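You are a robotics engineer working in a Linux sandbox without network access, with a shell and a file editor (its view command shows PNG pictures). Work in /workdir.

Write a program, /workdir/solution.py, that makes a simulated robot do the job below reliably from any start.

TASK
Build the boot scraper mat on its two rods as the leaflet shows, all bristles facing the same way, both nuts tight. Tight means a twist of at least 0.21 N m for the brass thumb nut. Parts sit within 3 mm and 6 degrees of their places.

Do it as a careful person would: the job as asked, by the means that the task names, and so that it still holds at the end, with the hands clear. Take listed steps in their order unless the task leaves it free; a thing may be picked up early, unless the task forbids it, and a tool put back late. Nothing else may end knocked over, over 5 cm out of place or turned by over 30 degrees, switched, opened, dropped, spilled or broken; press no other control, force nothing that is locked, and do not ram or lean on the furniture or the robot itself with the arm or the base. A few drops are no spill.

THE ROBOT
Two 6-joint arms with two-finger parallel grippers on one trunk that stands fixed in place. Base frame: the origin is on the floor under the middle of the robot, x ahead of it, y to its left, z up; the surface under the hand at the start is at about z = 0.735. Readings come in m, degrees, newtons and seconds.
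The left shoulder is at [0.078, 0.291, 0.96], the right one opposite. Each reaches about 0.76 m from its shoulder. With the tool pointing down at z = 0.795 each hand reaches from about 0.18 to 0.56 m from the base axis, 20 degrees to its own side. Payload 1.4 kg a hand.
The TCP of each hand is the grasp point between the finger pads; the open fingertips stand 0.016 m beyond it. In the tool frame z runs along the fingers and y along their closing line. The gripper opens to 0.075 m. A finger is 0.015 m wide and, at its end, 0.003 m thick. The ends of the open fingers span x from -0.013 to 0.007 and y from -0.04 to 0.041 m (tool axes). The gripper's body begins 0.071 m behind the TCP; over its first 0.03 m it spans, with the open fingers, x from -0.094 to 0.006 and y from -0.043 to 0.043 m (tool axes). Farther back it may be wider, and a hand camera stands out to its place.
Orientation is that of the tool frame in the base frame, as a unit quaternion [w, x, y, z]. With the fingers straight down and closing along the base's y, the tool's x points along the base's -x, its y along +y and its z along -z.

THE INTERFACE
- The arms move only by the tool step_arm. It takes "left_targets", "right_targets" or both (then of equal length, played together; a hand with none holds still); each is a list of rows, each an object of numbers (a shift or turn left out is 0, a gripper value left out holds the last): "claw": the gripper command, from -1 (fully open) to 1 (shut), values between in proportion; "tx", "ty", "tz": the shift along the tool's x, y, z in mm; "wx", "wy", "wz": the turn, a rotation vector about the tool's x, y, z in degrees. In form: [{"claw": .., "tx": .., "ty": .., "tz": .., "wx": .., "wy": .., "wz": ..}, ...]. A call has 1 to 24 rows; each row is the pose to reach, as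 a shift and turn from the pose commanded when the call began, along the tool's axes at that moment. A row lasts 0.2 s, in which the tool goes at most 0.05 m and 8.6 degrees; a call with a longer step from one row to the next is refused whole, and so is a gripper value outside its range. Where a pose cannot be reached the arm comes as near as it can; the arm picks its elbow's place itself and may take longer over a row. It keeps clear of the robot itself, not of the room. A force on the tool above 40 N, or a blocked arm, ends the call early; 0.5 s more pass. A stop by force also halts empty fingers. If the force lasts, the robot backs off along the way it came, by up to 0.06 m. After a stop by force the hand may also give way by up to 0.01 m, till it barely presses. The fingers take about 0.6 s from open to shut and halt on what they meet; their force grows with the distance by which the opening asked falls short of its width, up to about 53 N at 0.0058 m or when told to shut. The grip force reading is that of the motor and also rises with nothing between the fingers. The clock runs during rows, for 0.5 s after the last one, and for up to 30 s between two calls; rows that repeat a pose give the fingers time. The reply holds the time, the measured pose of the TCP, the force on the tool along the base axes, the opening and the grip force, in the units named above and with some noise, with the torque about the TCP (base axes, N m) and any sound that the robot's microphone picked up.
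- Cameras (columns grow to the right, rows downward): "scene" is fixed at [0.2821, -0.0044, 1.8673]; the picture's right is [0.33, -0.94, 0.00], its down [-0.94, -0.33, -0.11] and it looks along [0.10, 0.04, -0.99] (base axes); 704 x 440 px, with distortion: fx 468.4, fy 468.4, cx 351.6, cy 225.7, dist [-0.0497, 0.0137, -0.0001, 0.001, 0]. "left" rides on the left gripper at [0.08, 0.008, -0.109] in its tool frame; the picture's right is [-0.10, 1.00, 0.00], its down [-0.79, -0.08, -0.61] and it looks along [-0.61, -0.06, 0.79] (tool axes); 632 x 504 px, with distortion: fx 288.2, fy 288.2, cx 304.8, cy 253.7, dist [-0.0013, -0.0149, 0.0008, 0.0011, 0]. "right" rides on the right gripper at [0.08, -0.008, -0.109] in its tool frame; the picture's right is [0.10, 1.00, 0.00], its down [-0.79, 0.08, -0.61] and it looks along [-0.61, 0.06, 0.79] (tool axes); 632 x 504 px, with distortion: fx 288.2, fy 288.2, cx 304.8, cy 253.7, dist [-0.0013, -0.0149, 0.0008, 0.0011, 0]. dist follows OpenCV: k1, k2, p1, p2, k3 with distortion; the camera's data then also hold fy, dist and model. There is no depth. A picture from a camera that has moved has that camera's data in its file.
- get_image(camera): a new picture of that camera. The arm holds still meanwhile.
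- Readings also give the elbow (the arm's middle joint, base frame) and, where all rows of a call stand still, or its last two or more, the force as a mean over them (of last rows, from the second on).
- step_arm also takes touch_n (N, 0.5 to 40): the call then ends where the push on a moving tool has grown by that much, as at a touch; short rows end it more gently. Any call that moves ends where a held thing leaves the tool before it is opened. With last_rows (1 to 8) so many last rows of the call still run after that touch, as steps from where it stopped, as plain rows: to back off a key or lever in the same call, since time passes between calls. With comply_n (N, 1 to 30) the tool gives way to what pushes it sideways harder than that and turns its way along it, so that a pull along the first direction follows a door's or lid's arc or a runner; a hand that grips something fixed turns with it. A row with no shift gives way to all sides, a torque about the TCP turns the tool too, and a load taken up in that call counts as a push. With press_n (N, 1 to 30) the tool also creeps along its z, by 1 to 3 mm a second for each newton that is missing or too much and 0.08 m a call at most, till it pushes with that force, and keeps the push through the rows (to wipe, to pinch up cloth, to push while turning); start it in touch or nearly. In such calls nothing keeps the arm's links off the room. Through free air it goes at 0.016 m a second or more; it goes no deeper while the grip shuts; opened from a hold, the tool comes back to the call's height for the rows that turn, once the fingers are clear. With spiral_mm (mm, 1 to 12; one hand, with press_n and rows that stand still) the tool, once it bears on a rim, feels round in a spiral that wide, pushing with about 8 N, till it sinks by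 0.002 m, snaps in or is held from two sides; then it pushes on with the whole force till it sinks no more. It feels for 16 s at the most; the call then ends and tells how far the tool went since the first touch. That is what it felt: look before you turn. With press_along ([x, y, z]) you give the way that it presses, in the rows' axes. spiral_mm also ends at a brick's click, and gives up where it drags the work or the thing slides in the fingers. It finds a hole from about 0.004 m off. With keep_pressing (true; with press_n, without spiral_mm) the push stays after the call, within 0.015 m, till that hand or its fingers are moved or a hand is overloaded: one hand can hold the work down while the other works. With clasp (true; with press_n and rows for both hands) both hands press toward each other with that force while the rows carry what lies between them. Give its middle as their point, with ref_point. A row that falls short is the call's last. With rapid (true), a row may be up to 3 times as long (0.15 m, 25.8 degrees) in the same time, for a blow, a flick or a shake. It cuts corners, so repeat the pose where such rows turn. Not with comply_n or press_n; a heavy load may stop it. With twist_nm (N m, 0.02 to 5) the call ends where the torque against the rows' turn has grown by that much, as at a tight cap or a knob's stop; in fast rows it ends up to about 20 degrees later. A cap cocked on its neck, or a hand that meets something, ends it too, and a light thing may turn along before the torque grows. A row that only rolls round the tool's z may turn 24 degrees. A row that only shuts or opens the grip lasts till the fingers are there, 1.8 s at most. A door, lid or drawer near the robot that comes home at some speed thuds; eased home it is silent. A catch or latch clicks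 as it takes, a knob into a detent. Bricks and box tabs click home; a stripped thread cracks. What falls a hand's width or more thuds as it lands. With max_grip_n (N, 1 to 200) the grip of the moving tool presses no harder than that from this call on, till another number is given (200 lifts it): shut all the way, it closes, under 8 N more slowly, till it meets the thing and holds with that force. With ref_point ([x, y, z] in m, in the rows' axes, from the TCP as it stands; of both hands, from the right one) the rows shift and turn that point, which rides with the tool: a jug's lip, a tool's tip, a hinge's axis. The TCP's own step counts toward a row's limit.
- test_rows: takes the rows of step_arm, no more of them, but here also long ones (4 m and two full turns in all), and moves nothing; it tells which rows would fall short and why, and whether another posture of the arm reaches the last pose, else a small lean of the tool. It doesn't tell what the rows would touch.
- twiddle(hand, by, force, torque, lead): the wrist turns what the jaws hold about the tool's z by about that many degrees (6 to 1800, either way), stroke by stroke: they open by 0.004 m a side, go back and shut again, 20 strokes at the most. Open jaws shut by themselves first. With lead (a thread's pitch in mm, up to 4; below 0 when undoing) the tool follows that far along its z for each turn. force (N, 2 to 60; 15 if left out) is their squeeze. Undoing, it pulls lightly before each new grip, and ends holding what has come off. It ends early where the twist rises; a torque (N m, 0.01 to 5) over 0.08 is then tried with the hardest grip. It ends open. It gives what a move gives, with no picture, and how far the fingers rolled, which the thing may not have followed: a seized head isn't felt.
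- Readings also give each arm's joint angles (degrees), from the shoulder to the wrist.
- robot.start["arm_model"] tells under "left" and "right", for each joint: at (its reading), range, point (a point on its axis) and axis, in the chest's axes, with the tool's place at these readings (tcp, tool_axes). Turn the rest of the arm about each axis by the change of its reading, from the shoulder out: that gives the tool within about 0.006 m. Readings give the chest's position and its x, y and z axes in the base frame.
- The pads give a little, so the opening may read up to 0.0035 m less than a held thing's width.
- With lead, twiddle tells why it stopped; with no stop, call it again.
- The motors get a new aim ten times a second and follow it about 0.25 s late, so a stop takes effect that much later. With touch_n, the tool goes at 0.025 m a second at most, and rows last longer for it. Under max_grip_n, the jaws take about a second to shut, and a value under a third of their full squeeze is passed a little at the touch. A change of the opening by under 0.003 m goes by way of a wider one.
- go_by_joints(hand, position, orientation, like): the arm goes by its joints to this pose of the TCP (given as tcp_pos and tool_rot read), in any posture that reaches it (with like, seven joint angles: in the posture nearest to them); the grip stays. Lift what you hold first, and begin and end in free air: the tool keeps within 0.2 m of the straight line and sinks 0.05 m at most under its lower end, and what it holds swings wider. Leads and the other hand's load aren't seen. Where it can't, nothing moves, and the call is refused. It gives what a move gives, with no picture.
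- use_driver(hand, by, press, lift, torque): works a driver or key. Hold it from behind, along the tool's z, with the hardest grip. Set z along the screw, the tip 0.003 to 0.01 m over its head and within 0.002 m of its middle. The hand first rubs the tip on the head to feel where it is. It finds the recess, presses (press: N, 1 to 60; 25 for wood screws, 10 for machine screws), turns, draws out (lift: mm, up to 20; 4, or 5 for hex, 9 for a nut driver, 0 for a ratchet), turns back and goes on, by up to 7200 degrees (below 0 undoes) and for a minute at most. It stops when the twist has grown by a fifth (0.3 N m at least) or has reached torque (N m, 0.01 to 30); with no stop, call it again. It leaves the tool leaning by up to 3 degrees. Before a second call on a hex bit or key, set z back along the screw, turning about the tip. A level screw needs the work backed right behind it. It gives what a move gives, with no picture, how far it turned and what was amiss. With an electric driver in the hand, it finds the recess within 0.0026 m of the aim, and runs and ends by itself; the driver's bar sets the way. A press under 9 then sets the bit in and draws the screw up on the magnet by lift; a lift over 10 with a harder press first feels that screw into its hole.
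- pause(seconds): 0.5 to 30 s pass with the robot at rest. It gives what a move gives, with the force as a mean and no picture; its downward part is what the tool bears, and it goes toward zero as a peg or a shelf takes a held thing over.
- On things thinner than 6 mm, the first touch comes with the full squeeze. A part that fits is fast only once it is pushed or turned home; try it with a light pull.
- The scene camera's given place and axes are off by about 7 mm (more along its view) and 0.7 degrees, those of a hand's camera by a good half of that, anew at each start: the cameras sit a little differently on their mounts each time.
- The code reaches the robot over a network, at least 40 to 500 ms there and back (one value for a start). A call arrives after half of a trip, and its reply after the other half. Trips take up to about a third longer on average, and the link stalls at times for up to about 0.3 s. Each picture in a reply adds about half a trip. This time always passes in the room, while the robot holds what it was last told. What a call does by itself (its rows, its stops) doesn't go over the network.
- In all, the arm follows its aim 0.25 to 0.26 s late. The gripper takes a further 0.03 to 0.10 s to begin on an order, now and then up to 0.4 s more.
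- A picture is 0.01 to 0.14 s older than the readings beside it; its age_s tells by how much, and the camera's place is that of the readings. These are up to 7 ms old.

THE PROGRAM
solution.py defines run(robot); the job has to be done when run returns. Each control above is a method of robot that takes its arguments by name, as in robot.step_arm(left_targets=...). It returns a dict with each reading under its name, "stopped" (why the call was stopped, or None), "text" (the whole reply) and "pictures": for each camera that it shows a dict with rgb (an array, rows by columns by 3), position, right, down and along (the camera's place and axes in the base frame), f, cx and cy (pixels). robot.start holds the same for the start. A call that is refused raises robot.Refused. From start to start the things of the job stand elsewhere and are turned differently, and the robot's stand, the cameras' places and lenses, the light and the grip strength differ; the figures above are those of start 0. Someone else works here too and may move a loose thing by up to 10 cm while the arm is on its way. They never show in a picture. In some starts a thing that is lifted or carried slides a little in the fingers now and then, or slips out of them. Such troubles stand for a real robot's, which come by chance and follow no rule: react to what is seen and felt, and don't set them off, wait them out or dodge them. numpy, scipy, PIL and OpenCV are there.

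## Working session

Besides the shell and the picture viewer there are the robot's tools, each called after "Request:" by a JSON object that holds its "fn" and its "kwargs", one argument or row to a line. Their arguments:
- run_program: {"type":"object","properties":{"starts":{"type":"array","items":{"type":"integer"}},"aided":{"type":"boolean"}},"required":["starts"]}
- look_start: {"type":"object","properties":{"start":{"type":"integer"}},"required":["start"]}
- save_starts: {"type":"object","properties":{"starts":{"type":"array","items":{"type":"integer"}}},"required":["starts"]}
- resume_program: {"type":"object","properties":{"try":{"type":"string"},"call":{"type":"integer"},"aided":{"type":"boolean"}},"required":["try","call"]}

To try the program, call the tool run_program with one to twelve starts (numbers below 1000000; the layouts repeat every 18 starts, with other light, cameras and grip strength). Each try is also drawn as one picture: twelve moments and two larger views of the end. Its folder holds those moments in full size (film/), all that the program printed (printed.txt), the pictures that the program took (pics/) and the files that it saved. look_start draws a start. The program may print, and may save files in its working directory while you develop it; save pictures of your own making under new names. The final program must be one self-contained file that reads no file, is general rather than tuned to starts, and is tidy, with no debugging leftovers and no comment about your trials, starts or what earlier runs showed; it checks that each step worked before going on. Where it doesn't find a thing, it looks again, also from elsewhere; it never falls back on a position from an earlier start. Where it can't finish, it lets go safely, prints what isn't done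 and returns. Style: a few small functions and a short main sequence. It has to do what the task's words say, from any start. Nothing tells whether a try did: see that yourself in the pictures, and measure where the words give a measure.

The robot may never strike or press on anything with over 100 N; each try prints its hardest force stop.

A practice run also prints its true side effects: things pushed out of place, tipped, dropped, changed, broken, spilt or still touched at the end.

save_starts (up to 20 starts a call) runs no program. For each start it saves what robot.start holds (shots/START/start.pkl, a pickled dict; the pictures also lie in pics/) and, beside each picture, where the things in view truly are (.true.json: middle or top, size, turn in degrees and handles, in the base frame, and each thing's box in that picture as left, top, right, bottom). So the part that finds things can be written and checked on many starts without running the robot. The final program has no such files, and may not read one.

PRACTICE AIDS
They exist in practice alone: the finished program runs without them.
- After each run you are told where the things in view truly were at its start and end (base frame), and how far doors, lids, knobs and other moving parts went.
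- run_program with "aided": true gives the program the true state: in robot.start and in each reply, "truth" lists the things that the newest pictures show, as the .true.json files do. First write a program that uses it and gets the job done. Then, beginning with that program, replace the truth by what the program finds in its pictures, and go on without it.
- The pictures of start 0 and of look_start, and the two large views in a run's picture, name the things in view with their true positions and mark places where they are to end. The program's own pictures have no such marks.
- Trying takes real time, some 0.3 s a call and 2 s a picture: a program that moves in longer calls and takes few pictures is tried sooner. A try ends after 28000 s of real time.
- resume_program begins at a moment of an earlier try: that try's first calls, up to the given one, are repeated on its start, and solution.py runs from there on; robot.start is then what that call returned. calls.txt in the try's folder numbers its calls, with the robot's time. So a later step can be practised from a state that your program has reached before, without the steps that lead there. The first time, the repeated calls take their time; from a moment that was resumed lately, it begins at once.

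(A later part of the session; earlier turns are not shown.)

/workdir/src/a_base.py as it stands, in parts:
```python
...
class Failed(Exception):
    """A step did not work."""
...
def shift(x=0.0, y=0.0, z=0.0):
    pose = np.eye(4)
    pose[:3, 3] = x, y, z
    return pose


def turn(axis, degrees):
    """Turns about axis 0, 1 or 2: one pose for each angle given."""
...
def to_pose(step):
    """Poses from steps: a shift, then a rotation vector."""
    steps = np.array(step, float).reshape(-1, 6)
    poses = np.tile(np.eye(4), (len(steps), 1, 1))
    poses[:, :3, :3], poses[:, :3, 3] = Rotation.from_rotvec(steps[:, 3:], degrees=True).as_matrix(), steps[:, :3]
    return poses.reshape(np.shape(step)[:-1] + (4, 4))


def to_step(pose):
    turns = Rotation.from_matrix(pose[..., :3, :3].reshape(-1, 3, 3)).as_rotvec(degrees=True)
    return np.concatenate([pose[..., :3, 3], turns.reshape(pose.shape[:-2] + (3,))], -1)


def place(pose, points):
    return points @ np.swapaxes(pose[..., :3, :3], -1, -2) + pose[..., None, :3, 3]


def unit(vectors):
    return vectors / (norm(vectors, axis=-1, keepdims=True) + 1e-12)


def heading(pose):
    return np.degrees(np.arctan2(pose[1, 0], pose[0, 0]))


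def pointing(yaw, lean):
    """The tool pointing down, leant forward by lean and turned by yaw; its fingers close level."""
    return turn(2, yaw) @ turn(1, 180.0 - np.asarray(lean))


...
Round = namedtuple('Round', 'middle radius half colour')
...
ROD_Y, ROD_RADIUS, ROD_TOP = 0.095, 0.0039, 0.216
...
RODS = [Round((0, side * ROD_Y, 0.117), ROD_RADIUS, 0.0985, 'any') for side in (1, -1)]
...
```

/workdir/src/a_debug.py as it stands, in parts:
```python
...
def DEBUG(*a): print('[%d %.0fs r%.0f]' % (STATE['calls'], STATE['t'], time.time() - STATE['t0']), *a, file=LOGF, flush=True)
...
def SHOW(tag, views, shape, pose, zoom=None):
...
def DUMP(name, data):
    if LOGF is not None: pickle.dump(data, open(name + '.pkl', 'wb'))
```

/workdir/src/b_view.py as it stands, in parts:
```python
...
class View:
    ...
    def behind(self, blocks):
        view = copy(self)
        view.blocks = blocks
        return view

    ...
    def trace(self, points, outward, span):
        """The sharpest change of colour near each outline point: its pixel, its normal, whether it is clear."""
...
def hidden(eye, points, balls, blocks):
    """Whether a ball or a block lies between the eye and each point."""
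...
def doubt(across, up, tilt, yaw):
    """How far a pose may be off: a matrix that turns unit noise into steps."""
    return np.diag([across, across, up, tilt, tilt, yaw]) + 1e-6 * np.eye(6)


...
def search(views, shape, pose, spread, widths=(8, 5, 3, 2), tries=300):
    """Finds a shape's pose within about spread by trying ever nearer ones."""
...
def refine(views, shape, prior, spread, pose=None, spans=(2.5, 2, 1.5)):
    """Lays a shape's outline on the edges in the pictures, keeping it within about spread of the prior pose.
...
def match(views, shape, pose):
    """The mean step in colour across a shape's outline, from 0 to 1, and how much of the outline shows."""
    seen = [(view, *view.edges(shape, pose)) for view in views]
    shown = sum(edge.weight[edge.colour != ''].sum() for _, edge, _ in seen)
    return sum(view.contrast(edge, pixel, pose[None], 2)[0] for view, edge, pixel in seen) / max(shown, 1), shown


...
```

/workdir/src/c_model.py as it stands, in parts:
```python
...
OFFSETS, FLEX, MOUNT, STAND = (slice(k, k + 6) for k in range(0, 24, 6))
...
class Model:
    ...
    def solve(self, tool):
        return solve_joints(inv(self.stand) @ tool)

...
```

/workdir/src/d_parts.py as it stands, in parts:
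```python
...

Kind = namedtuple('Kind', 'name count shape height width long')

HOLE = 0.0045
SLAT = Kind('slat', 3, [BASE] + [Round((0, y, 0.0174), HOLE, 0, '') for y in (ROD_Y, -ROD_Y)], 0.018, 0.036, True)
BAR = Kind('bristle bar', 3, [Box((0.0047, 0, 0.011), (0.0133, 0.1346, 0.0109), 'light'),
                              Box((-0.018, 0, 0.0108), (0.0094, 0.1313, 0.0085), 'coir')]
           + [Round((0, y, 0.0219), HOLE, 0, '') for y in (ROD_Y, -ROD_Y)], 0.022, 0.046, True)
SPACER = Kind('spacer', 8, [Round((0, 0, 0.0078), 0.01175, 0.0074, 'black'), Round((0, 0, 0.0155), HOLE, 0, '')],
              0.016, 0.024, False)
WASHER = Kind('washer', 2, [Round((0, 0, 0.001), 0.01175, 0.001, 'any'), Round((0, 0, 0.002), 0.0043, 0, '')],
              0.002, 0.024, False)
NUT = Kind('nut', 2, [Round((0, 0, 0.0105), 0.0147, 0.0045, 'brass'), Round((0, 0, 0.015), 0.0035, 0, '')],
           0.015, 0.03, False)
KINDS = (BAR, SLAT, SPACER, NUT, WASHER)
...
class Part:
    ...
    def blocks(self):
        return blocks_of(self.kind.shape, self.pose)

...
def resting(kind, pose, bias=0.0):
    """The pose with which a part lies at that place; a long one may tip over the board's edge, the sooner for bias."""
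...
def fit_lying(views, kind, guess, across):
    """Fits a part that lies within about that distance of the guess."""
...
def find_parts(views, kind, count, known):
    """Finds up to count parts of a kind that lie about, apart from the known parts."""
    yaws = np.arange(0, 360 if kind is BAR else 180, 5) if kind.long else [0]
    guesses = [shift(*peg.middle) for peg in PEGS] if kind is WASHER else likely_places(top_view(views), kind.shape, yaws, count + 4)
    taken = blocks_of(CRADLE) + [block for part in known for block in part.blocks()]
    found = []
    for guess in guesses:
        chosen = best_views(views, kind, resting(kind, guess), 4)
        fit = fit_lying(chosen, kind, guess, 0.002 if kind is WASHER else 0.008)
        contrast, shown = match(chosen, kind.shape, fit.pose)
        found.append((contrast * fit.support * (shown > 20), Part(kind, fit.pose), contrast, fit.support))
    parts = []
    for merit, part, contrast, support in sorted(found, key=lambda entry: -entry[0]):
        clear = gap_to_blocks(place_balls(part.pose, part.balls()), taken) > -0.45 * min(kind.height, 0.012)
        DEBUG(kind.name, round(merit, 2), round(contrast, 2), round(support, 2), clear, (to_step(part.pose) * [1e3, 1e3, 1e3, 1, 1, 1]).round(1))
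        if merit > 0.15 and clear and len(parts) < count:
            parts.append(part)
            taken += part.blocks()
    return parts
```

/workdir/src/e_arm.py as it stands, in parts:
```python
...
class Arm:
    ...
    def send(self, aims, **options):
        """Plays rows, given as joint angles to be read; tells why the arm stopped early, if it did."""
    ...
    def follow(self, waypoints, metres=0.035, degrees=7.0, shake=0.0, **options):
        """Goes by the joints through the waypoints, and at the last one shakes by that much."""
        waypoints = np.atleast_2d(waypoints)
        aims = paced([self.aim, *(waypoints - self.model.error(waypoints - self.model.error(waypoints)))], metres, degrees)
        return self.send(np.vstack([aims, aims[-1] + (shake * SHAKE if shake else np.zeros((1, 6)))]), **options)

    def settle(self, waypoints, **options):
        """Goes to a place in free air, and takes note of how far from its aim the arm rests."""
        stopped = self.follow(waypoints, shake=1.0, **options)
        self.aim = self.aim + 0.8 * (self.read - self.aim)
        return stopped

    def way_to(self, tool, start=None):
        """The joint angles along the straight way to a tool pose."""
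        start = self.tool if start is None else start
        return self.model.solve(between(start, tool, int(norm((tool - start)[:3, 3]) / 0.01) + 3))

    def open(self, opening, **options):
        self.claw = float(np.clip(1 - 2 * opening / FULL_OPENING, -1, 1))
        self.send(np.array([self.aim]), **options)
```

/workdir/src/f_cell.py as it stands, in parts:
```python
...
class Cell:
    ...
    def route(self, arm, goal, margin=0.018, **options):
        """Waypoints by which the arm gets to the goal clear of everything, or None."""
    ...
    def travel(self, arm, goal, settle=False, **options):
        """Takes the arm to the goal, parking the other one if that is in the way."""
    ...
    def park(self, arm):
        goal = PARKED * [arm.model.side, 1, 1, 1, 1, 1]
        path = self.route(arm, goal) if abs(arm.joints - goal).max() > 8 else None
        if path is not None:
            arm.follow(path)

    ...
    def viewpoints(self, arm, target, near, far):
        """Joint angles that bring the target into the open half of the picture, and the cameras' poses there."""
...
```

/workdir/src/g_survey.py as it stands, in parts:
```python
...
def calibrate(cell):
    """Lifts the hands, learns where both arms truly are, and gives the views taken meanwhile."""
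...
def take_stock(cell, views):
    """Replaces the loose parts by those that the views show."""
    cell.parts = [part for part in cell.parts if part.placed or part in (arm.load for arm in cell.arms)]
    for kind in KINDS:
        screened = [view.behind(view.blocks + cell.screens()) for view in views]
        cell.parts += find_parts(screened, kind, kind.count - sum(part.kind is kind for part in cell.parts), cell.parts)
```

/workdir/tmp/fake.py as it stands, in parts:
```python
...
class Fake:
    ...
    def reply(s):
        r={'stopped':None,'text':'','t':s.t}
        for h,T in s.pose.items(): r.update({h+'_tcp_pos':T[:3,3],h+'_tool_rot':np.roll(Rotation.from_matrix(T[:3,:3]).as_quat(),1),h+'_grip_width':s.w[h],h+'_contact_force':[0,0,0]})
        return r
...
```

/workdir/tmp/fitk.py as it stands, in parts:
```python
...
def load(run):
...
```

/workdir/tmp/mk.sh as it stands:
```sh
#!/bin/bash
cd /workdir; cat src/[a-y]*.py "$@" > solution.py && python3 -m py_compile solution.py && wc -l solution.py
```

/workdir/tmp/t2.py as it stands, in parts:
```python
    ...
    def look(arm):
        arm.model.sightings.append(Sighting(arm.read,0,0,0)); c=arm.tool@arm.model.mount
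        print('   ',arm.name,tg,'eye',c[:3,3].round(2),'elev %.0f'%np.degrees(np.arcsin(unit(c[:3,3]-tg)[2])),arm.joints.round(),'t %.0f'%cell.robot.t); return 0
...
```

```bash
cd /workdir && python3 - <<'E'
s=open('src/d_parts.py').read()
s=s.replace("Kind = namedtuple('Kind', 'name count shape height width long')","Kind = namedtuple('Kind', 'name count shape height width long waist bite')")
s=s.replace("0.018, 0.036, True)","0.018, 0.036, True, 0.011, 0.008)").replace("0.022, 0.046, True)","0.022, 0.046, True, 0.012, 0.009)")
s=s.replace("0.016, 0.024, False)","0.016, 0.024, False, 0.0095, 0.007)").replace("0.002, 0.024, False)","0.002, 0.024, False, 0.001, 0.006)")
s=s.replace("0.015, 0.03, False)","0.015, 0.03, False, 0.0105, 0.007)")
s=s.replace("if merit > 0.15 and","if merit > 0.25 and")
open('src/d_parts.py','w').write(s)
E
cat > src/h_pick.py <<'E'


# ---------------------------------------------------------------- picking up and putting down

Grasp = namedtuple('Grasp', 'merit arm part grip opening')

PAD_REAR = np.array([(0.007, 0, 0.016), (0.007, 0, -0.02)])
PAD_FRONT = np.array([(0.007, 0, 0.016), (-0.004, 0, 0.016), (-0.02, 0, 0), (-0.039, 0, -0.02)])
ABOVE, HOVER = 0.075, 0.035
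OVER_TIP = 0.011


class Lost(Failed):
    """A part is not where it was thought to be."""


def pinch(kind, lean):
    """The tool in the frame of a part that it holds from above, by the part's waist."""
    tool = pointing(0, lean)
    edges = [place(tool, edge) for edge in (PAD_REAR, PAD_FRONT)]
    height = edges[0][0, 2] + kind.bite
    return shift(-np.mean([np.interp(height, edge[:, 2], edge[:, 0]) for edge in edges]), 0, kind.waist - height) @ tool


def reach_merit(cell, arm, tools, heights, **options):
    """For each tool pose, raised by each of the heights, the least gap, or -1 where the joints have no room."""
    merits = np.full(len(tools), 0.06)
    for height in heights:
        joints = arm.model.solve(shift(z=height) @ tools)
        room = arm.model.room(joints)
        merits[room < 5] = -1
        alive = merits > 0
        if alive.any():
            gaps = cell.gaps(arm, joints[alive], alone=True, **options)
            merits[alive] = np.minimum(merits[alive], np.minimum(gaps, room[alive] / 2000))
    return merits


def rate_grips(cell, arm, part, grips):
    """The grasps that can be made with these grips, which are tool poses in the part's frame; best first."""
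    grasps = []
    for play, penalty in ((0.018, 0), (0.01, 0.003)):
        opening = part.kind.width + play
        merits = reach_merit(cell, arm, part.pose @ grips, (0.005, 0.025, 0.05, ABOVE), opening=opening,
                             cargo=np.zeros((0, 4)), without=[part])
        grasps += [Grasp(min(merit, 0.007) + 0.1 * merit - penalty, arm, part, grip, opening)
                   for merit, grip in zip(merits, grips) if merit > 0.002]
    return sorted(grasps, key=lambda grasp: -grasp.merit)


def round_grips(kind, leans):
    return np.array([turn(2, yaw) @ pinch(kind, lean) for lean in leans for yaw in range(0, 360, 10)]).reshape(-1, 4, 4)


def check_lying(cell, views, part):
    """Corrects a lying part's pose by the views, if they should show it."""
    views = [view.behind(view.blocks + cell.screens(part)) for view in views]
    if match(views, part.kind.shape, part.pose)[1] < 8:
        return
    fit = fit_lying(views, part.kind, part.pose, 0.003)
    contrast = match(views, part.kind.shape, fit.pose)[0]
    DEBUG('lying', part.kind.name, round(contrast, 2), round(fit.support, 2), (to_step(inv(part.pose) @ fit.pose) * [1e3, 1e3, 1e3, 1, 1, 1]).round(1))
    SHOW('lying', views, part.kind.shape, fit.pose, 0.15 if part.kind.long else 0.04)
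    if contrast * fit.support < 0.15:
        raise Lost(f'a {part.kind.name} has been moved')
    near = np.diag([0.002, 0.003, 0.001, 1, 2, 1]) if part.kind.long else doubt(0.002, 0.0005, 0.5, 0)
    moved = norm((fit.pose - part.pose)[:3, 3]) > 0.005
    part.pose = fit.pose if moved else refine(views, part.kind.shape, part.pose, near, fit.pose).pose


def close_on(arm, part, width, force):
    """Shuts the fingers on a part and checks that they hold it."""
    arm.open(0, max_grip_n=force)
    DEBUG('closed', part.kind.name, arm.opening, arm.reply[arm.name + '_grasp_force'])
    if not width - 0.006 < arm.opening < width + 0.003:
        return False
    arm.load, arm.hold = part, inv(arm.tool) @ part.pose
    return True


def pick(cell, grasp):
    _, arm, part, grip, opening = grasp
    arm.open(opening)
    cell.travel(arm, arm.model.solve(shift(z=ABOVE) @ part.pose @ grip))
    arm.settle(arm.way_to(shift(z=HOVER) @ part.pose @ grip))
    check_lying(cell, [cell.look(arm)], part)
    stopped = arm.follow(arm.way_to(part.pose @ grip), metres=0.01, shake=0.6)
    DEBUG('at grasp', (to_step(inv(part.pose @ grip) @ arm.tool) * [1e3, 1e3, 1e3, 1, 1, 1]).round(1), 'dz', ((arm.tool - part.pose @ grip)[2, 3] * 1e3).round(1))
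    held = not stopped and close_on(arm, part, part.kind.width, 200)
    if held:
        arm.hold[1, 3] = inv(grip)[1, 3]
    else:
        arm.open(opening)
    arm.follow(arm.way_to(shift(z=ABOVE) @ part.pose @ grip), metres=0.015)
    if not held:
        raise Lost(f'a {part.kind.name} was not grasped')


def let_go(arm, opening):
    arm.load = None
    arm.open(opening)


def put_down(cell, arm, pose):
    """Stands the part in the arm's hand at that pose."""
    part, tool = arm.load, pose @ inv(arm.hold)
    cell.travel(arm, arm.model.solve(shift(z=ABOVE) @ tool))
    arm.settle(arm.way_to(shift(z=0.02) @ tool))
    arm.follow(arm.way_to(shift(z=-0.001) @ tool), metres=0.007, shake=0.5)
    let_go(arm, part.kind.width + 0.02)
    part.pose = resting(part.kind, part.pose)
    arm.follow(arm.way_to(shift(z=ABOVE) @ tool), metres=0.015)
E
cat > src/i_thread.py <<'E'


# ---------------------------------------------------------------- onto the rods

def rod_tips(seat):
    """The ends of the rods that go through a part seated there."""
    rods = [rod for rod in RODS if abs(rod.middle[1] - seat[1, 3]) < 0.1]
    return [Round((0, rod.middle[1], ROD_TOP - 0.0205), ROD_RADIUS, 0.02, 'any') for rod in rods]


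def over_rod(seat, height=OVER_TIP):
    return shift(*seat[:2, 3], ROD_TOP + height)


def watch(cell, arm, holder_eye, groups, screens):
    """Puts the arm's camera where it best tells the places of the groups of points, along with the holder's."""
    target = np.vstack(groups).mean(0)
    joints, cameras = cell.viewpoints(arm, target, 0.17, 0.4)
    free = np.flatnonzero(cell.gaps(arm, joints[:700]) > 0.02)[:160]
    joints, cameras = np.vstack([arm.joints, joints[free]]), np.vstack([[arm.tool @ arm.model.mount], cameras[free]])
    balls, costs = np.vstack(arm.other.balls()), []
    for camera in cameras:
        cost = 0
        for points in groups:
            local = place(inv(camera), points)
            shown = (abs(local[:, 0]) < 0.95 * local[:, 2]) & (abs(local[:, 1] + 0.47 * local[:, 2]) < 0.36 * local[:, 2])
            shown &= ~hidden(camera[:3, 3], points, balls, screens)
            sharpness = np.eye(3)
            for eye, share in ((camera[:3, 3], shown.mean()), (holder_eye, 0.15)):
                ray = points.mean(0) - eye
                sharpness = sharpness + share * (np.eye(3) - np.outer(ray, ray) / (ray @ ray)) / (ray @ ray)
            cost += np.trace(inv(sharpness)[:2, :2]) + 0.02 / (shown.mean() + 0.02)
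        costs.append(cost)
    costs = np.array(costs) * (1 + 0.001 * norm(joints - arm.joints, axis=1))
    for best in np.argsort(costs)[:6]:
        path = cell.route(arm, joints[best])
        if path is not None:
            DEBUG('watch', arm.name, len(free), best, costs[best].round(2), (cameras[best, :3, 3] - target).round(2), joints[best].round())
            return arm.follow(path) if best else None
    raise Failed('no place to watch from')


def watch_threading(cell, arm, seat):
    part = arm.load
    ring = place(turn(2, np.arange(0, 360, 45)), np.array([[1.0, 0, 0]]))[:, 0]
    if part.kind.long:
        groups = [place(part.pose, ring * 0.006 + [0, y, part.kind.height + 0.001]) for y in (ROD_Y, -ROD_Y)]
    else:
        groups = [place(part.pose, np.vstack([ring * (part.kind.width / 2 + 0.001) + [0, 0, z] for z in (0, part.kind.height)]))]
    depth = min(0.08, ROD_TOP - seat[2, 3])
    groups += [np.linspace((0, tip.middle[1], ROD_TOP), (0, tip.middle[1], ROD_TOP - depth), 8) for tip in rod_tips(seat)]
    screens = [block for part in cell.parts if part.placed or part is arm.load for block in part.blocks()]
    watch(cell, arm.other, (arm.tool @ arm.model.mount)[:3, 3], groups, screens)


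def measure_held(cell, arm, views, across):
    """Finds the held part in the views, within about that distance of where it should be, and notes how it is held."""
    part = arm.load
    views = [view.behind(view.blocks + cell.screens(part)) for view in views]
    spread = np.diag([across, across, across, 600 * across, 600 * across, 600 * across * part.kind.long + 1e-6])
    pose = search(views, part.kind.shape, part.pose, spread, (5, 3, 2) if across > 0.002 else (3, 2), 200)
    fit = refine(views, part.kind.shape, part.pose, spread, pose)
    contrast = match(views, part.kind.shape, fit.pose)[0]
    DEBUG('held', part.kind.name, round(contrast, 2), round(fit.support, 2), (to_step(inv(part.pose) @ fit.pose) * [1e3, 1e3, 1e3, 1, 1, 1]).round(1),
          'sd', (norm(fit.spread, axis=1) * [1e3, 1e3, 1e3, 1, 1, 1]).round(1), 'tilt', np.degrees(fit.pose[:2, 2]).round(1))
    SHOW('held', views, part.kind.shape, fit.pose, 0.16 if part.kind.long else 0.04)
    if fit.support < 0.3:
        raise Lost(f'the {part.kind.name} is not seen in the hand')
    part.pose, arm.hold = fit.pose, inv(arm.tool) @ fit.pose


def measure_rods(cell, views, seat):
    """Where the views put the rods' ends, as a correction of the fixture's frame."""
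    screens = [block for part in cell.parts for block in part.blocks()]
    views, tips = [view.behind(view.blocks + screens) for view in views], rod_tips(seat)
    fit = refine(views, tips, np.eye(4), doubt(0.0007, 0.0005, 0, 0.15 * (len(tips) - 1)), spans=(2, 1.5))
    DEBUG('rods', round(fit.support, 2), (to_step(fit.pose) * [1e3, 1e3, 1e3, 1, 1, 1]).round(1))
    return fit.pose


def upright(part, pose):
    """That pose, turned as the part is if that does not matter."""
    return pose if part.kind.long else pose @ turn(2, heading(part.pose))


def offset_from(part, goal):
    """How far the mouths of a part's holes are from those of the goal pose, across the rods."""
    holes = np.array([(0, ROD_Y, 0), (0, -ROD_Y, 0)]) * part.kind.long
    return norm((place(part.pose, holes) - place(goal, holes))[:, :2], axis=1).max()


def line_up(cell, arm, seat):
    """Brings the held part right over the rods' ends, as both cameras see it."""
    part = arm.load
    for attempt in range(4):
        views = [cell.look(arm), cell.look(arm.other)]
        measure_held(cell, arm, views, 0.0015 if attempt else 0.004)
        goal = upright(part, measure_rods(cell, views, seat) @ over_rod(seat))
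        first = offset_from(part, goal)
        DEBUG('offset', round(first * 1e3, 1), (to_step(inv(goal) @ part.pose) * [1e3, 1e3, 1e3, 1, 1, 1]).round(1))
        for _ in range(3):
            if offset_from(part, goal) < 0.0006 and abs(part.pose[2, :3] - goal[2, :3]).max() < 0.03:
                break
            arm.settle(arm.model.solve(goal @ inv(arm.hold)))
            DEBUG('   by readings', round(offset_from(part, goal) * 1e3, 1))
        if first < 0.0012:
            break
    return goal


def dip(arm, depth):
    """Lowers the hand by the shoulder alone: at this height that is straight down, and the other joints stay put."""
    radius = norm((inv(arm.model.stand) @ arm.load.pose)[:2, 3]) - 0.02
    return arm.send(arm.aim + np.outer(np.linspace(0, 1, 9)[1:], [0, np.degrees(depth / radius) + 0.5, 0, 0, 0, 0]))
E
cat > tmp/x2.py <<'E'


def save_state(cell, name='state'):
    DUMP(name, dict(models=[arm.model.__dict__ | {'sightings': [tuple(s) for s in arm.model.sightings]} for arm in cell.arms],
                    arms=[(a.white, a.aim, a.claw, a.hold, cell.parts.index(a.load) if a.load else None) for a in cell.arms],
                    parts=[(p.kind.name, p.pose, p.placed) for p in cell.parts]))


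def try_spacer(cell, y, z):
    seat = shift(0, y, z)
    arm = cell.arms[y < 0]
    grasps = [g for p in cell.parts if p.kind is SPACER and not p.placed for g in rate_grips(cell, arm, p, round_grips(SPACER, [38]))[:1]]
    grasp = max(grasps, key=lambda g: g.merit)
    DEBUG('grasp', grasp.merit, grasp.part.pose[:3, 3], grasp.opening)
    cell.park(arm.other)
    pick(cell, grasp)
    part = grasp.part
    tools = over_rod(seat) @ turn(2, np.arange(-180, 180, 5)) @ inv(arm.hold)
    merits = reach_merit(cell, arm, tools, (0.01, 0), cargo=np.zeros((0, 4)))
    joints = arm.model.solve(tools)
    best = np.nanargmax(np.where(merits > 0.004, -abs(joints[:, 4]), -999))
    cell.travel(arm, arm.model.solve(shift(z=0.015) @ tools[best]))
    arm.settle(joints[best])
    watch_threading(cell, arm, seat)
    goal = line_up(cell, arm, seat)
    dip(arm, OVER_TIP + 0.012)
    DEBUG('after dip', (to_step(inv(goal) @ part.pose) * [1e3, 1e3, 1e3, 1, 1, 1]).round(1))
    measure_held(cell, arm, [cell.look(arm), cell.look(arm.other)], 0.003)
    DEBUG('seen', (to_step(inv(goal) @ part.pose) * [1e3, 1e3, 1e3, 1, 1, 1]).round(1))
    if part.pose[2, 3] > ROD_TOP - 0.004:
        print('not on'); arm.follow(arm.way_to(shift(z=0.03) @ arm.tool)); put_down(cell, arm, shift(-0.13, 0.05) @ turn(2, heading(part.pose))); return
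    low = shift(z=-0.06) @ goal @ inv(arm.hold)
    arm.follow(arm.way_to(low), metres=0.012)
    let_go(arm, 0.045)
    part.pose, part.placed = seat, True
    back = shift(*(-0.05 * unit(low[:3, 2] * [1, 1, 0]))) @ low
    arm.follow(arm.way_to(back), metres=0.015)
    print('on')


def run(robot):
    cell = Cell(robot)
    views = calibrate(cell)
    DUMP('survey', [(v.picture, v.pose, v.white, v.balls, v.blocks) for v in views])
    take_stock(cell, views)
    save_state(cell)
    print([sum(p.kind is k for p in cell.parts) for k in KINDS], [(a.model.fixture @ to_pose(a.model.terms[STAND]))[:3, 3] for a in cell.arms])
    for k in range(4):
        try_spacer(cell, ROD_Y * (-1) ** k, 0.018 + 0.016 * (k // 2))
E
tmp/mk.sh tmp/x2.py
```

```text
1306 solution.py
```

Request:
{"fn": "run_program", "kwargs": {
  "starts": [0,17]
}}

```text
start 0: the program ran to its end; ended at 359 s after 147 calls; force stops 0; side effects: none; picture: runs/007_start0/film.png
truly, at the start (base frame, m): coir bristle bar middle [0.441, 0.174, 0.758], turned 0.0 degrees; black spacer middle [0.369, -0.096, 0.755], turned -55.0 degrees; black spacer middle [0.405, -0.018, 0.755], turned 128.0 degrees; dark wooden slat middle [0.442, -0.245, 0.756], turned 0.0 degrees; black spacer middle [0.319, -0.116, 0.755], turned 42.0 degrees; black spacer middle [0.278, -0.261, 0.755], turned -95.0 degrees; coir bristle bar middle [0.441, 0.251, 0.758], turned 0.0 degrees; black spacer middle [0.313, -0.051, 0.755], turned -15.0 degrees; black spacer middle [0.275, 0.071, 0.755], turned -69.0 degrees; dark wooden slat middle [0.442, -0.315, 0.756], turned 0.0 degrees; black spacer middle [0.536, 0.048, 0.755], turned 137.0 degrees; black spacer middle [0.281, 0.003, 0.755],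 turned 103.0 degrees; coir bristle bar middle [0.441, 0.328, 0.758], turned 0.0 degrees; dark wooden slat middle [0.447, -0.429, 0.756], turned 178.0 degrees; wide washer middle [0.321, 0.107, 0.76], turned 90.0 degrees; wide washer middle [0.386, 0.107, 0.76], turned 90.0 degrees
truly, at the end (base frame, m): coir bristle bar middle [0.441, 0.174, 0.758], turned 0.0 degrees; black spacer middle [0.476, 0.061, 0.789], turned 33.0 degrees; black spacer middle [0.477, -0.13, 0.789], turned 108.0 degrees; dark wooden slat middle [0.442, -0.245, 0.756], turned 0.0 degrees; black spacer middle [0.476, 0.061, 0.773], turned 85.0 degrees; black spacer middle [0.278, -0.261, 0.755], turned -95.0 degrees; coir bristle bar middle [0.441, 0.251, 0.758], turned 0.0 degrees; black spacer middle [0.476, -0.13, 0.773], turned -65.0 degrees; black spacer middle [0.275, 0.071, 0.755], turned -69.0 degrees; dark wooden slat middle [0.442, -0.315, 0.756], turned 0.0 degrees; black spacer middle [0.536, 0.048, 0.755], turned 137.0 degrees; black spacer middle [0.281, 0.003, 0.755], turned 103.0 degrees; coir bristle bar middle [0.441, 0.328, 0.758], turned 0.0 degrees; dark wooden slat middle [0.447, -0.429, 0.756], turned 178.0 degrees; wide washer middle [0.321, 0.107, 0.76], turned 90.0 degrees; wide washer middle [0.386, 0.107, 0.76], turned 90.0 degrees
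[3, 3, 8, 2, 2] [array([ 0.4799, -0.0341,  0.7466]), array([ 0.4708, -0.0346,  0.7484])]
on
on
on
on

start 17: the program crashed; ended at 79 s after 39 calls; force stops 0; side effects: none; picture: runs/007_start17/film.png
truly, at the start (base frame, m): coir bristle bar middle [0.541, 0.224, 0.758], turned 0.0 degrees; black spacer middle [0.631, 0.013, 0.755], turned -160.0 degrees; black spacer middle [0.489, 0.105, 0.755], turned 117.0 degrees; dark wooden slat middle [0.542, -0.195, 0.756], turned 0.0 degrees; black spacer middle [0.636, 0.061, 0.755], turned 172.0 degrees; black spacer middle [0.418, -0.318, 0.755], turned -102.0 degrees; coir bristle bar middle [0.541, 0.301, 0.758], turned 0.0 degrees; black spacer middle [0.401, 0.094, 0.755], turned 169.0 degrees; black spacer middle [0.515, 0.051, 0.755], turned -156.0 degrees; dark wooden slat middle [0.542, -0.265, 0.756], turned 0.0 degrees; black spacer middle [0.487, -0.013, 0.755], turned 90.0 degrees; black spacer middle [0.398, -0.147, 0.755], turned 28.0 degrees; coir bristle bar middle [0.538, 0.452, 0.746], turned -179.0 degrees; dark wooden slat middle [0.57, -0.41, 0.752], turned 15.0 degrees; wide washer middle [0.421, 0.157, 0.76], turned 90.0 degrees; wide washer middle [0.486, 0.157, 0.76], turned 90.0 degrees
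truly, at the end (base frame, m): coir bristle bar middle [0.541, 0.224, 0.758], turned 0.0 degrees; black spacer middle [0.631, 0.013, 0.755], turned -160.0 degrees; black spacer middle [0.489, 0.105, 0.755], turned 117.0 degrees; dark wooden slat middle [0.542, -0.195, 0.756], turned 0.0 degrees; black spacer middle [0.636, 0.061, 0.755], turned 172.0 degrees; black spacer middle [0.418, -0.318, 0.755], turned -102.0 degrees; coir bristle bar middle [0.541, 0.301, 0.758], turned 0.0 degrees; black spacer middle [0.401, 0.094, 0.755], turned 169.0 degrees; black spacer middle [0.515, 0.051, 0.755], turned -156.0 degrees; dark wooden slat middle [0.542, -0.265, 0.756], turned 0.0 degrees; black spacer middle [0.487, -0.013, 0.755], turned 90.0 degrees; black spacer middle [0.398, -0.147, 0.755], turned 28.0 degrees; coir bristle bar middle [0.538, 0.452, 0.746], turned -179.0 degrees; dark wooden slat middle [0.57, -0.41, 0.752], turned 15.0 degrees; wide washer middle [0.421, 0.157, 0.76], turned 90.0 degrees; wide washer middle [0.486, 0.157, 0.76], turned 90.0 degrees
[3, 3, 8, 2, 2] [array([0.5769, 0.0159, 0.7489]), array([0.5779, 0.0159, 0.7491])]
Traceback (most recent call last):
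  File "solution.py", line 1306, in run
    try_spacer(cell, ROD_Y * (-1) ** k, 0.018 + 0.016 * (k // 2))
    ~~~~~~~~~~^^^^^^^^^^^^^^^^^^^^^^^^^^^^^^^^^^^^^^^^^^^^^^^^^^^
  File "solution.py", line 1273, in try_spacer
    pick(cell, grasp)
    ~~~~^^^^^^^^^^^^^
  File "solution.py", line 1117, in pick
    check_lying(cell, [cell.look(arm)], part)
    ~~~~~~~~~~~^^^^^^^^^^^^^^^^^^^^^^^^^^^^^^
  File "solution.py", line 1096, in check_lying
    raise Lost(f'a {part.kind.name} has been moved')
<run_path>.Lost: a spacer has been moved
```

```bash
cd /workdir; grep -v "show\|^\[[0-9 sr]*\] \(bristle\|slat\|spacer\|nut\|washer\)" runs/007_start0/debug.txt | cut -c1-200 | head -130
```

```text
[1 1s r1]    send l 3  err [ 0.2 -0.1 -1.2] F [0.9, -0.2, -0.2] w 0.075 
[2 3s r2]    send r 3  err [0.4 0.5 0.6] F [-0.2, 0.2, -1.2] w 0.0748 
[3 4s r3]    send l 2  err [-0.   0.  -0.1] F [1.6, 0.1, 1.2] w 0.075 
[3 4s r6] fixture left [(0.69, array([ 13.4, -52.6,  -4.8,  -0.9,   2.7,  -1.3])), (0.29, array([ 34.9,  93.5, -25.2,   3.6,   3.2,  -3.5])), (0.27, array([  95.6, -336.6,  -19.7,   -4.4,    5.5,    4
[4 7s r8]    send r 2  err [-0. -0.  0.] F [-0.1, 0.3, -0.9] w 0.0748 
[4 7s r11] fixture right [(0.47, array([ 35.6, -48.2,  -4.8,   4.7,  -1.1,  -0.1])), (0.26, array([128. , 241.4,   4.9,  -3.8,  -4. ,   3.6])), (0.25, array([-83.4, 223.8, -26.4,   2.7,   4.9,  -3.2])
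[5 10s r14]    send r 5  err [-0.6  1.5  0.8] F [0.4, 0.5, 0.5] w 0.0748 
[5 10s r17] fixture right [(0.74, array([ 29.7, -48.5,  -2.7,   0.3,  -0.6,  -3.9])), (0.32, array([31.6, 42.2,  2.9, -2.1,  0.2, -6.8])), (0.27, array([  17.2, -142.7,    3.1,    4.8,    1. ,   -2.2]
[6 15s r21]    send r 14  err [-2.8  0.7  1.5] F [-0.6, 0.8, 0.2] w 0.0748 
[7 19s r26]    send l 11  err [-1.4  2.5  3.4] F [0.1, -0.9, 0.2] w 0.075 
[7 19s r28] fix left 0.85 [ 1.4 10.2 -2.7 -0.4 -0.4 -0.4]
[8 22s r31]    send l 9  err [ 3.1  0.6 -1.1] F [0.9, -0.2, 0.5] w 0.075 
[8 22s r33] fix left 0.84 [ 3.8  3.4 -1.4  0.2 -0.3 -0. ]
[9 28s r40]    send l 24  err [-0.9  0.3  0.3] F [-2.0, 1.9, -1.3] w 0.075 
[10 30s r42]    send l 1  err [-0.8  0.7  0.8] F [-1.0, -0.5, -0.7] w 0.075 
[10 30s r44] fix left 0.7 [-2.9  0.2 -0.5 -0.1  0.2 -0.4]
[11 33s r48]    send l 10  err [-1.5  0.  -4.9] F [0.6, 0.6, 0.1] w 0.075 
[11 33s r50] fix left 0.8 [ 2.   6.2 -1.6  0.3  0.  -0.1]
[12 37s r54]    send l 12  err [-3.6  0.4  1.8] F [-1.2, 1.7, -0.8] w 0.075 
[12 37s r58] fix left 0.75 [ 2.1  0.5  1.6 -0.   0.3 -0.2]
[13 40s r60]    send l 6  err [-0.4 -2.9 -5.5] F [0.6, -0.1, 0.6] w 0.075 
[13 40s r63] fix left 0.66 [ 0.4 -1.2  0.6 -0.5  0.2  0.1]
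[13 40s r63] mount 0.89 [ 0.6 -0.8 -3. ] [ 1.3 -6.2 -0. ]
[14 47s r70]    send l 24  err [1.7 1.1 2.6] F [0.9, 0.2, 0.4] w 0.075 
[15 52s r77]    send r 24  err [-2.4 -0.5  3.7] F [1.4, 0.5, 1.2] w 0.0748 
[16 54s r79]    send r 1  err [-2.1 -0.7  3.5] F [0.2, 0.3, 0.1] w 0.0748 
[16 54s r81] fix right 0.75 [10.1  9.   4.1  0.1 -0.4 -0.3]
[17 57s r85]    send r 9  err [ 0.5  3.9 -3.1] F [-0.4, 0.9, 0.9] w 0.0748 
[17 57s r87] fix right 0.8 [ 2.2 -3.4 -0.5 -0.2 -0.2 -0.2]
[18 60s r90]    send r 8  err [ 0.   2.9 -2.8] F [0.6, 0.5, 1.1] w 0.0748 
[18 60s r93] fix right 0.6 [-2.1 -0.7 -1.7 -0.2  0.2  0.1]
[19 64s r96]    send r 9  err [-3.8  0.6  2. ] F [-0.3, 0.1, -0.2] w 0.0748 
[19 64s r98] fix right 0.7 [-2.2 -4.6 -3.1 -0.3  0.2  0.1]
[20 68s r101]    send r 13  err [-2.6 -1.   3.8] F [-1.7, -0.1, -0.8] w 0.0748 
[20 68s r104] fix right 0.79 [-1.7  2.4  0.5  0.   0.1  0.1]
[21 71s r107]    send r 9  err [-1.  -1.1  2. ] F [-0.1, 1.2, 0.5] w 0.0748 
[21 71s r109] fix right 0.74 [-0.6  1.1 -0.2  0.2  0.1 -0.1]
[21 71s r109] mount 0.91 [ 4.6  5.3 -1.1] [ 5.9  4.5 -0.6]
[21 71s r109] fix left 0.78 [ 1.  -0.8  2.4 -0.3 -0.3 -0.1]
[21 71s r110] fix right 0.85 [-0.4  0.9  0.   0.1  0.   0. ]
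[21 71s r110] fix left 0.85 [-1.  -0.2 -0.1 -0.2  0.1  0. ]
[21 71s r110] fix left 0.81 [ 0.5  1.6 -1.   0.1 -0.   0.1]
[21 71s r110] fix left 0.81 [-2.7  2.9  0.8  0.3  0.1 -0.4]
[21 71s r110] fix left 0.85 [-2.6  2.9 -2.2  0.3  0.1 -0.2]
[21 71s r110] fix left 0.78 [-0.7 -0.1  1.  -0.   0.1 -0.2]
[21 71s r110] fix left 0.7 [-0.1 -1.2  0.8 -0.4  0.1  0.1]
[21 71s r110] fix right 0.76 [-0.6  0.7  0.   0.1  0.1 -0. ]
[21 71s r111] fix right 0.82 [ 1.  -1.4  0.1 -0.  -0.1 -0.2]
[21 71s r111] fix right 0.6 [-0.8 -1.4 -0.7 -0.2 -0.1  0. ]
[21 71s r111] fix right 0.72 [-1.8 -2.8 -2.8 -0.3  0.2  0.1]
[21 71s r111] fix right 0.81 [-0.5  0.3 -0.  -0.   0.   0.1]
[21 71s r111] fix right 0.73 [-0.5  0.9 -0.2  0.1  0.1 -0.1]
[21 71s r120] grasp 0.007858690705782233 [-0.1572 -0.0811  0.0005] 0.041999999999999996
[22 88s r131]    send r 24  err [-0.3 -0.8 -0.6] F [-0.4, 0.0, 0.1] w 0.0748 
[23 89s r133]    send r 1  err [-0.3 -0.7 -0.6] F [0.7, 0.8, 0.3] w 0.0748 
[24 90s r134]    send l 1  err [0.3 0.3 1.4] F [0.3, 0.5, 0.3] w 0.0417 
[25 96s r140]    send l 24  err [-0.8  3.8  3. ] F [-1.3, 1.1, -0.5] w 0.0417 
[26 98s r142]    send l 4  err [2.2 3.1 3.4] F [0.1, 0.6, -0.1] w 0.0417 
[27 103s r146]    send l 20  err [0.5 0.7 1.1] F [-1.0, -0.3, 0.0] w 0.0417 
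[27 103s r149] fix left 0.35 [-1.7  1.   0.1  0.3  0.2 -0.1]
[27 103s r149] lying spacer 0.51 0.48 [-2.3 -1.3 -0.1 -0.2  0.2 -0. ]
[28 108s r154]    send l 19  err [-1.   0.2 -1.7] F [-0.9, 0.5, 1.1] w 0.0417 
[28 108s r154] at grasp [ 0.6 -0.8  1.8  0.  -0.2 -0.2] dz -1.8
[29 110s r157]    send l 1 {'max_grip_n': 200} err [ 0.8 -1.  -0. ] F [0.1, -0.3, 0.0] w 0.0217 
[29 110s r157] closed spacer 0.0217 53.2
[30 113s r163]    send l 11  err [ -1.8   1.8 -10. ] F [1.3, -0.6, -1.2] w 0.0217 
[31 118s r169]    send l 18  err [-1.1 -1.3 -7.3] F [1.4, -1.1, -0.1] w 0.0217 
[32 121s r174]    send l 14  err [-0.2 -0.  -2.5] F [0.5, 0.1, 0.3] w 0.0217 
[32 121s r174] watch right 160 139 0.5 [-0.07 -0.16 -0.01] [ 46.  11.  48. -37.  12. -74.]
[33 127s r183]    send r 24  err [ 3.1 -0.5  6.5] F [-0.3, 0.6, 0.6] w 0.0748 
[34 128s r185]    send r 1  err [ 3.1 -0.5  6.5] F [0.6, 0.1, 0.3] w 0.0748 
[34 128s r187] fix left 0.87 [ 1.3  1.2  2.3 -0.3 -0.1 -0.1]
[34 128s r190] fix right 0.83 [-2.1  2.1 -1.   0.2  0.3  0.2]
[34 128s r190] held spacer 0.67 0.64 [-1.5  0.3 -0.4 -4.   0.9 -0. ] sd [0.2 0.2 0.1 0.9 1.1 0. ] tilt [-3.8 -0.5]
[34 128s r190] rods 0.72 [ 0.1  0.2 -0.  -0.   0.  -0. ]
[34 128s r190] offset 1.7 [-1.5  0.8 -2.9 -3.7  0.8  0. ]
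[35 133s r196]    send l 14  err [-0.   0.6  0.1] F [-1.1, 0.3, 0.1] w 0.0217 
[35 133s r196]    by readings 0.5
[35 133s r198] fix left 0.87 [ 0.6  0.   1.1 -0.2 -0.  -0. ]
[35 133s r201] fix right 0.8 [-1.7  1.6 -0.8  0.1  0.2  0.1]
[35 133s r201] held spacer 0.7 0.68 [-0.  -0.1  0.4 -0.2  0.1 -0. ] sd [0.2 0.2 0.1 0.6 0.7 0. ] tilt [-0.3  0.1]
[35 133s r201] rods 0.64 [ 0.1  0.2 -0.  -0.   0.  -0. ]
[35 133s r201] offset 0.6 [ 0.4 -0.4  0.5 -0.3  0.2  0. ]
[36 137s r204]    send l 8  err [-0.4  0.3  4.8] F [0.6, -0.9, -0.3] w 0.0217 
[36 137s r204] after dip [  0.6  -0.3 -22.    1.5  -2.   -0. ]
[36 137s r206] fix left 0.93 [ 0.3 -0.1  0.2 -0.1  0.1  0. ]
[36 137s r208] fix right 0.85 [-1.4  1.1 -0.3  0.1  0.1  0.1]
[36 137s r208] held spacer 0.74 0.79 [-0.3  0.1  0.2  1.6  0.7  0. ] sd [0.2 0.2 0.1 0.8 0.6 0. ] tilt [ 3.4 -0.1]
[36 137s r209] seen [  0.3  -0.2 -21.8   3.1  -1.3   0. ]
[37 141s r214]    send l 7  err [ 2.4 -0.4  0.2] F [-0.8, 1.4, 0.6] w 0.0217 
[38 142s r216]    send l 1  err [ 7.   6.1 -1.2] F [1.8, 0.4, 0.4] w 0.0449 
[39 145s r222]    send l 9  err [ 5.2  1.7 -1.9] F [1.7, -0.5, -0.1] w 0.0451  heard: thud
[39 145s r222] grasp 0.007852200611207217 [-0.1633 -0.016   0.0004] 0.041999999999999996
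[40 149s r226]    send l 14  err [ 0.3  3.2 -2.1] F [-0.1, -0.5, -0.4] w 0.0451 
[41 150s r228]    send r 1  err [-0.8  0.2  1.6] F [-0.2, -0.6, -0.6] w 0.0421 
[42 153s r231]    send r 11  err [-1.  -0.5 -5.3] F [-0.2, 0.3, -0.8] w 0.0421 
[43 158s r236]    send r 19  err [-2.  -1.8 -1.3] F [-0.7, -0.5, -0.2] w 0.0421 
[43 158s r238] fix right 0.77 [ 0.1  0.8  0.5  0.  -0.   0.1]
[43 158s r238] lying spacer 0.93 1.0 [-1.   0.4 -0.2  0.1  0.  -0. ]
[44 163s r243]    send r 19  err [3.1 1.5 1.1] F [1.0, -0.5, 0.6] w 0.0421 
[44 163s r243] at grasp [-2.5 -2.4  0.7  0.2 -0.3 -0.1] dz 1.1
[45 164s r244]    send r 1 {'max_grip_n': 200} err [2.6 1.9 1.1] F [0.5, -0.1, 0.4] w 0.023 
[45 164s r244] closed spacer 0.023 53.2
[46 167s r248]    send r 11  err [-1.1 -0.7 -3.9] F [0.5, -0.4, -0.7] w 0.023 
[47 170s r254]    send r 11  err [-1.7  2.3  0.5] F [-0.9, -0.9, 0.1] w 0.023 
[48 174s r259]    send r 14  err [ 1.5  0.3 -0.7] F [0.6, 0.3, -1.0] w 0.023 
[48 174s r259] watch left 160 128 0.49 [-0.06  0.19  0.02] [-24.  39. -16.  13. -48. -23.]
[49 179s r267]    send l 19  err [-3.1  1.5  3.4] F [-0.6, 0.3, 0.1] w 0.0451 
[49 179s r270] fix right 0.82 [ 0.8 -1.  -1.6 -0.1 -0.  -0.1]
[49 179s r272] fix left 0.71 [-0.3 -0.1 -0.9  0.  -0.  -0. ]
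[49 179s r272] held spacer 0.66 0.75 [ 0.2  1.7  0.8  0.8 -1.9 -0. ] sd [0.2 0.2 0.1 0.9 0.9 0. ] tilt [-2.1  0.6]
[49 179s r272] rods 0.73 [ 0.1  0.1 -0.3  0.   0.   0. ]
[49 179s r272] offset 3.3 [ 0.9  3.2  0.6  1.2 -1.8  0. ]
[50 184s r279]    send r 14  err [-1.3  0.2 -1.4] F [-0.2, -0.7, -0.5] w 0.023 
[50 184s r279]    by readings 1.4
[51 188s r285]    send r 14  err [1.1 0.3 2.3] F [-0.4, 0.1, 0.4] w 0.023 
[51 188s r285]    by readings 1.3
[52 191s r290]    send r 14  err [-1.3 -1.8 -1.6] F [0.0, 0.1, -1.0] w 0.023 
[52 191s r290]    by readings 2.3
[52 191s r293] fix right 0.81 [ 0.5 -0.9 -0.9 -0.1  0.  -0.1]
[52 191s r296] fix left 0.71 [-0.2 -0.1 -1.   0.  -0.  -0. ]
[52 191s r296] held spacer 0.63 0.71 [-0.3  0.2 -0.   0.   0.1  0. ] sd [0.2 0.2 0.1 0.6 0.6 0. ] tilt [ 0.6 -0.3]
[52 191s r296] rods 0.74 [ 0.1  0.1 -0.3  0.   0.   0. ]
[52 191s r296] offset 2.0 [ 0.1 -2.  -1.6 -0.3  0.6  0. ]
[53 196s r302]    send r 14  err [ 1.   0.6 -0. ] F [0.2, 0.0, -1.2] w 0.023 
[53 196s r302]    by readings 1.2
[54 200s r307]    send r 14  err [-0.8  0.3  0.5] F [0.1, -0.2, -0.3] w 0.0229 
[54 200s r307]    by readings 0.8
[55 203s r313]    send r 14  err [-0.   0.1 -1. ] F [0.5, 1.2, 0.5] w 0.0229 
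[55 203s r313]    by readings 0.1
```

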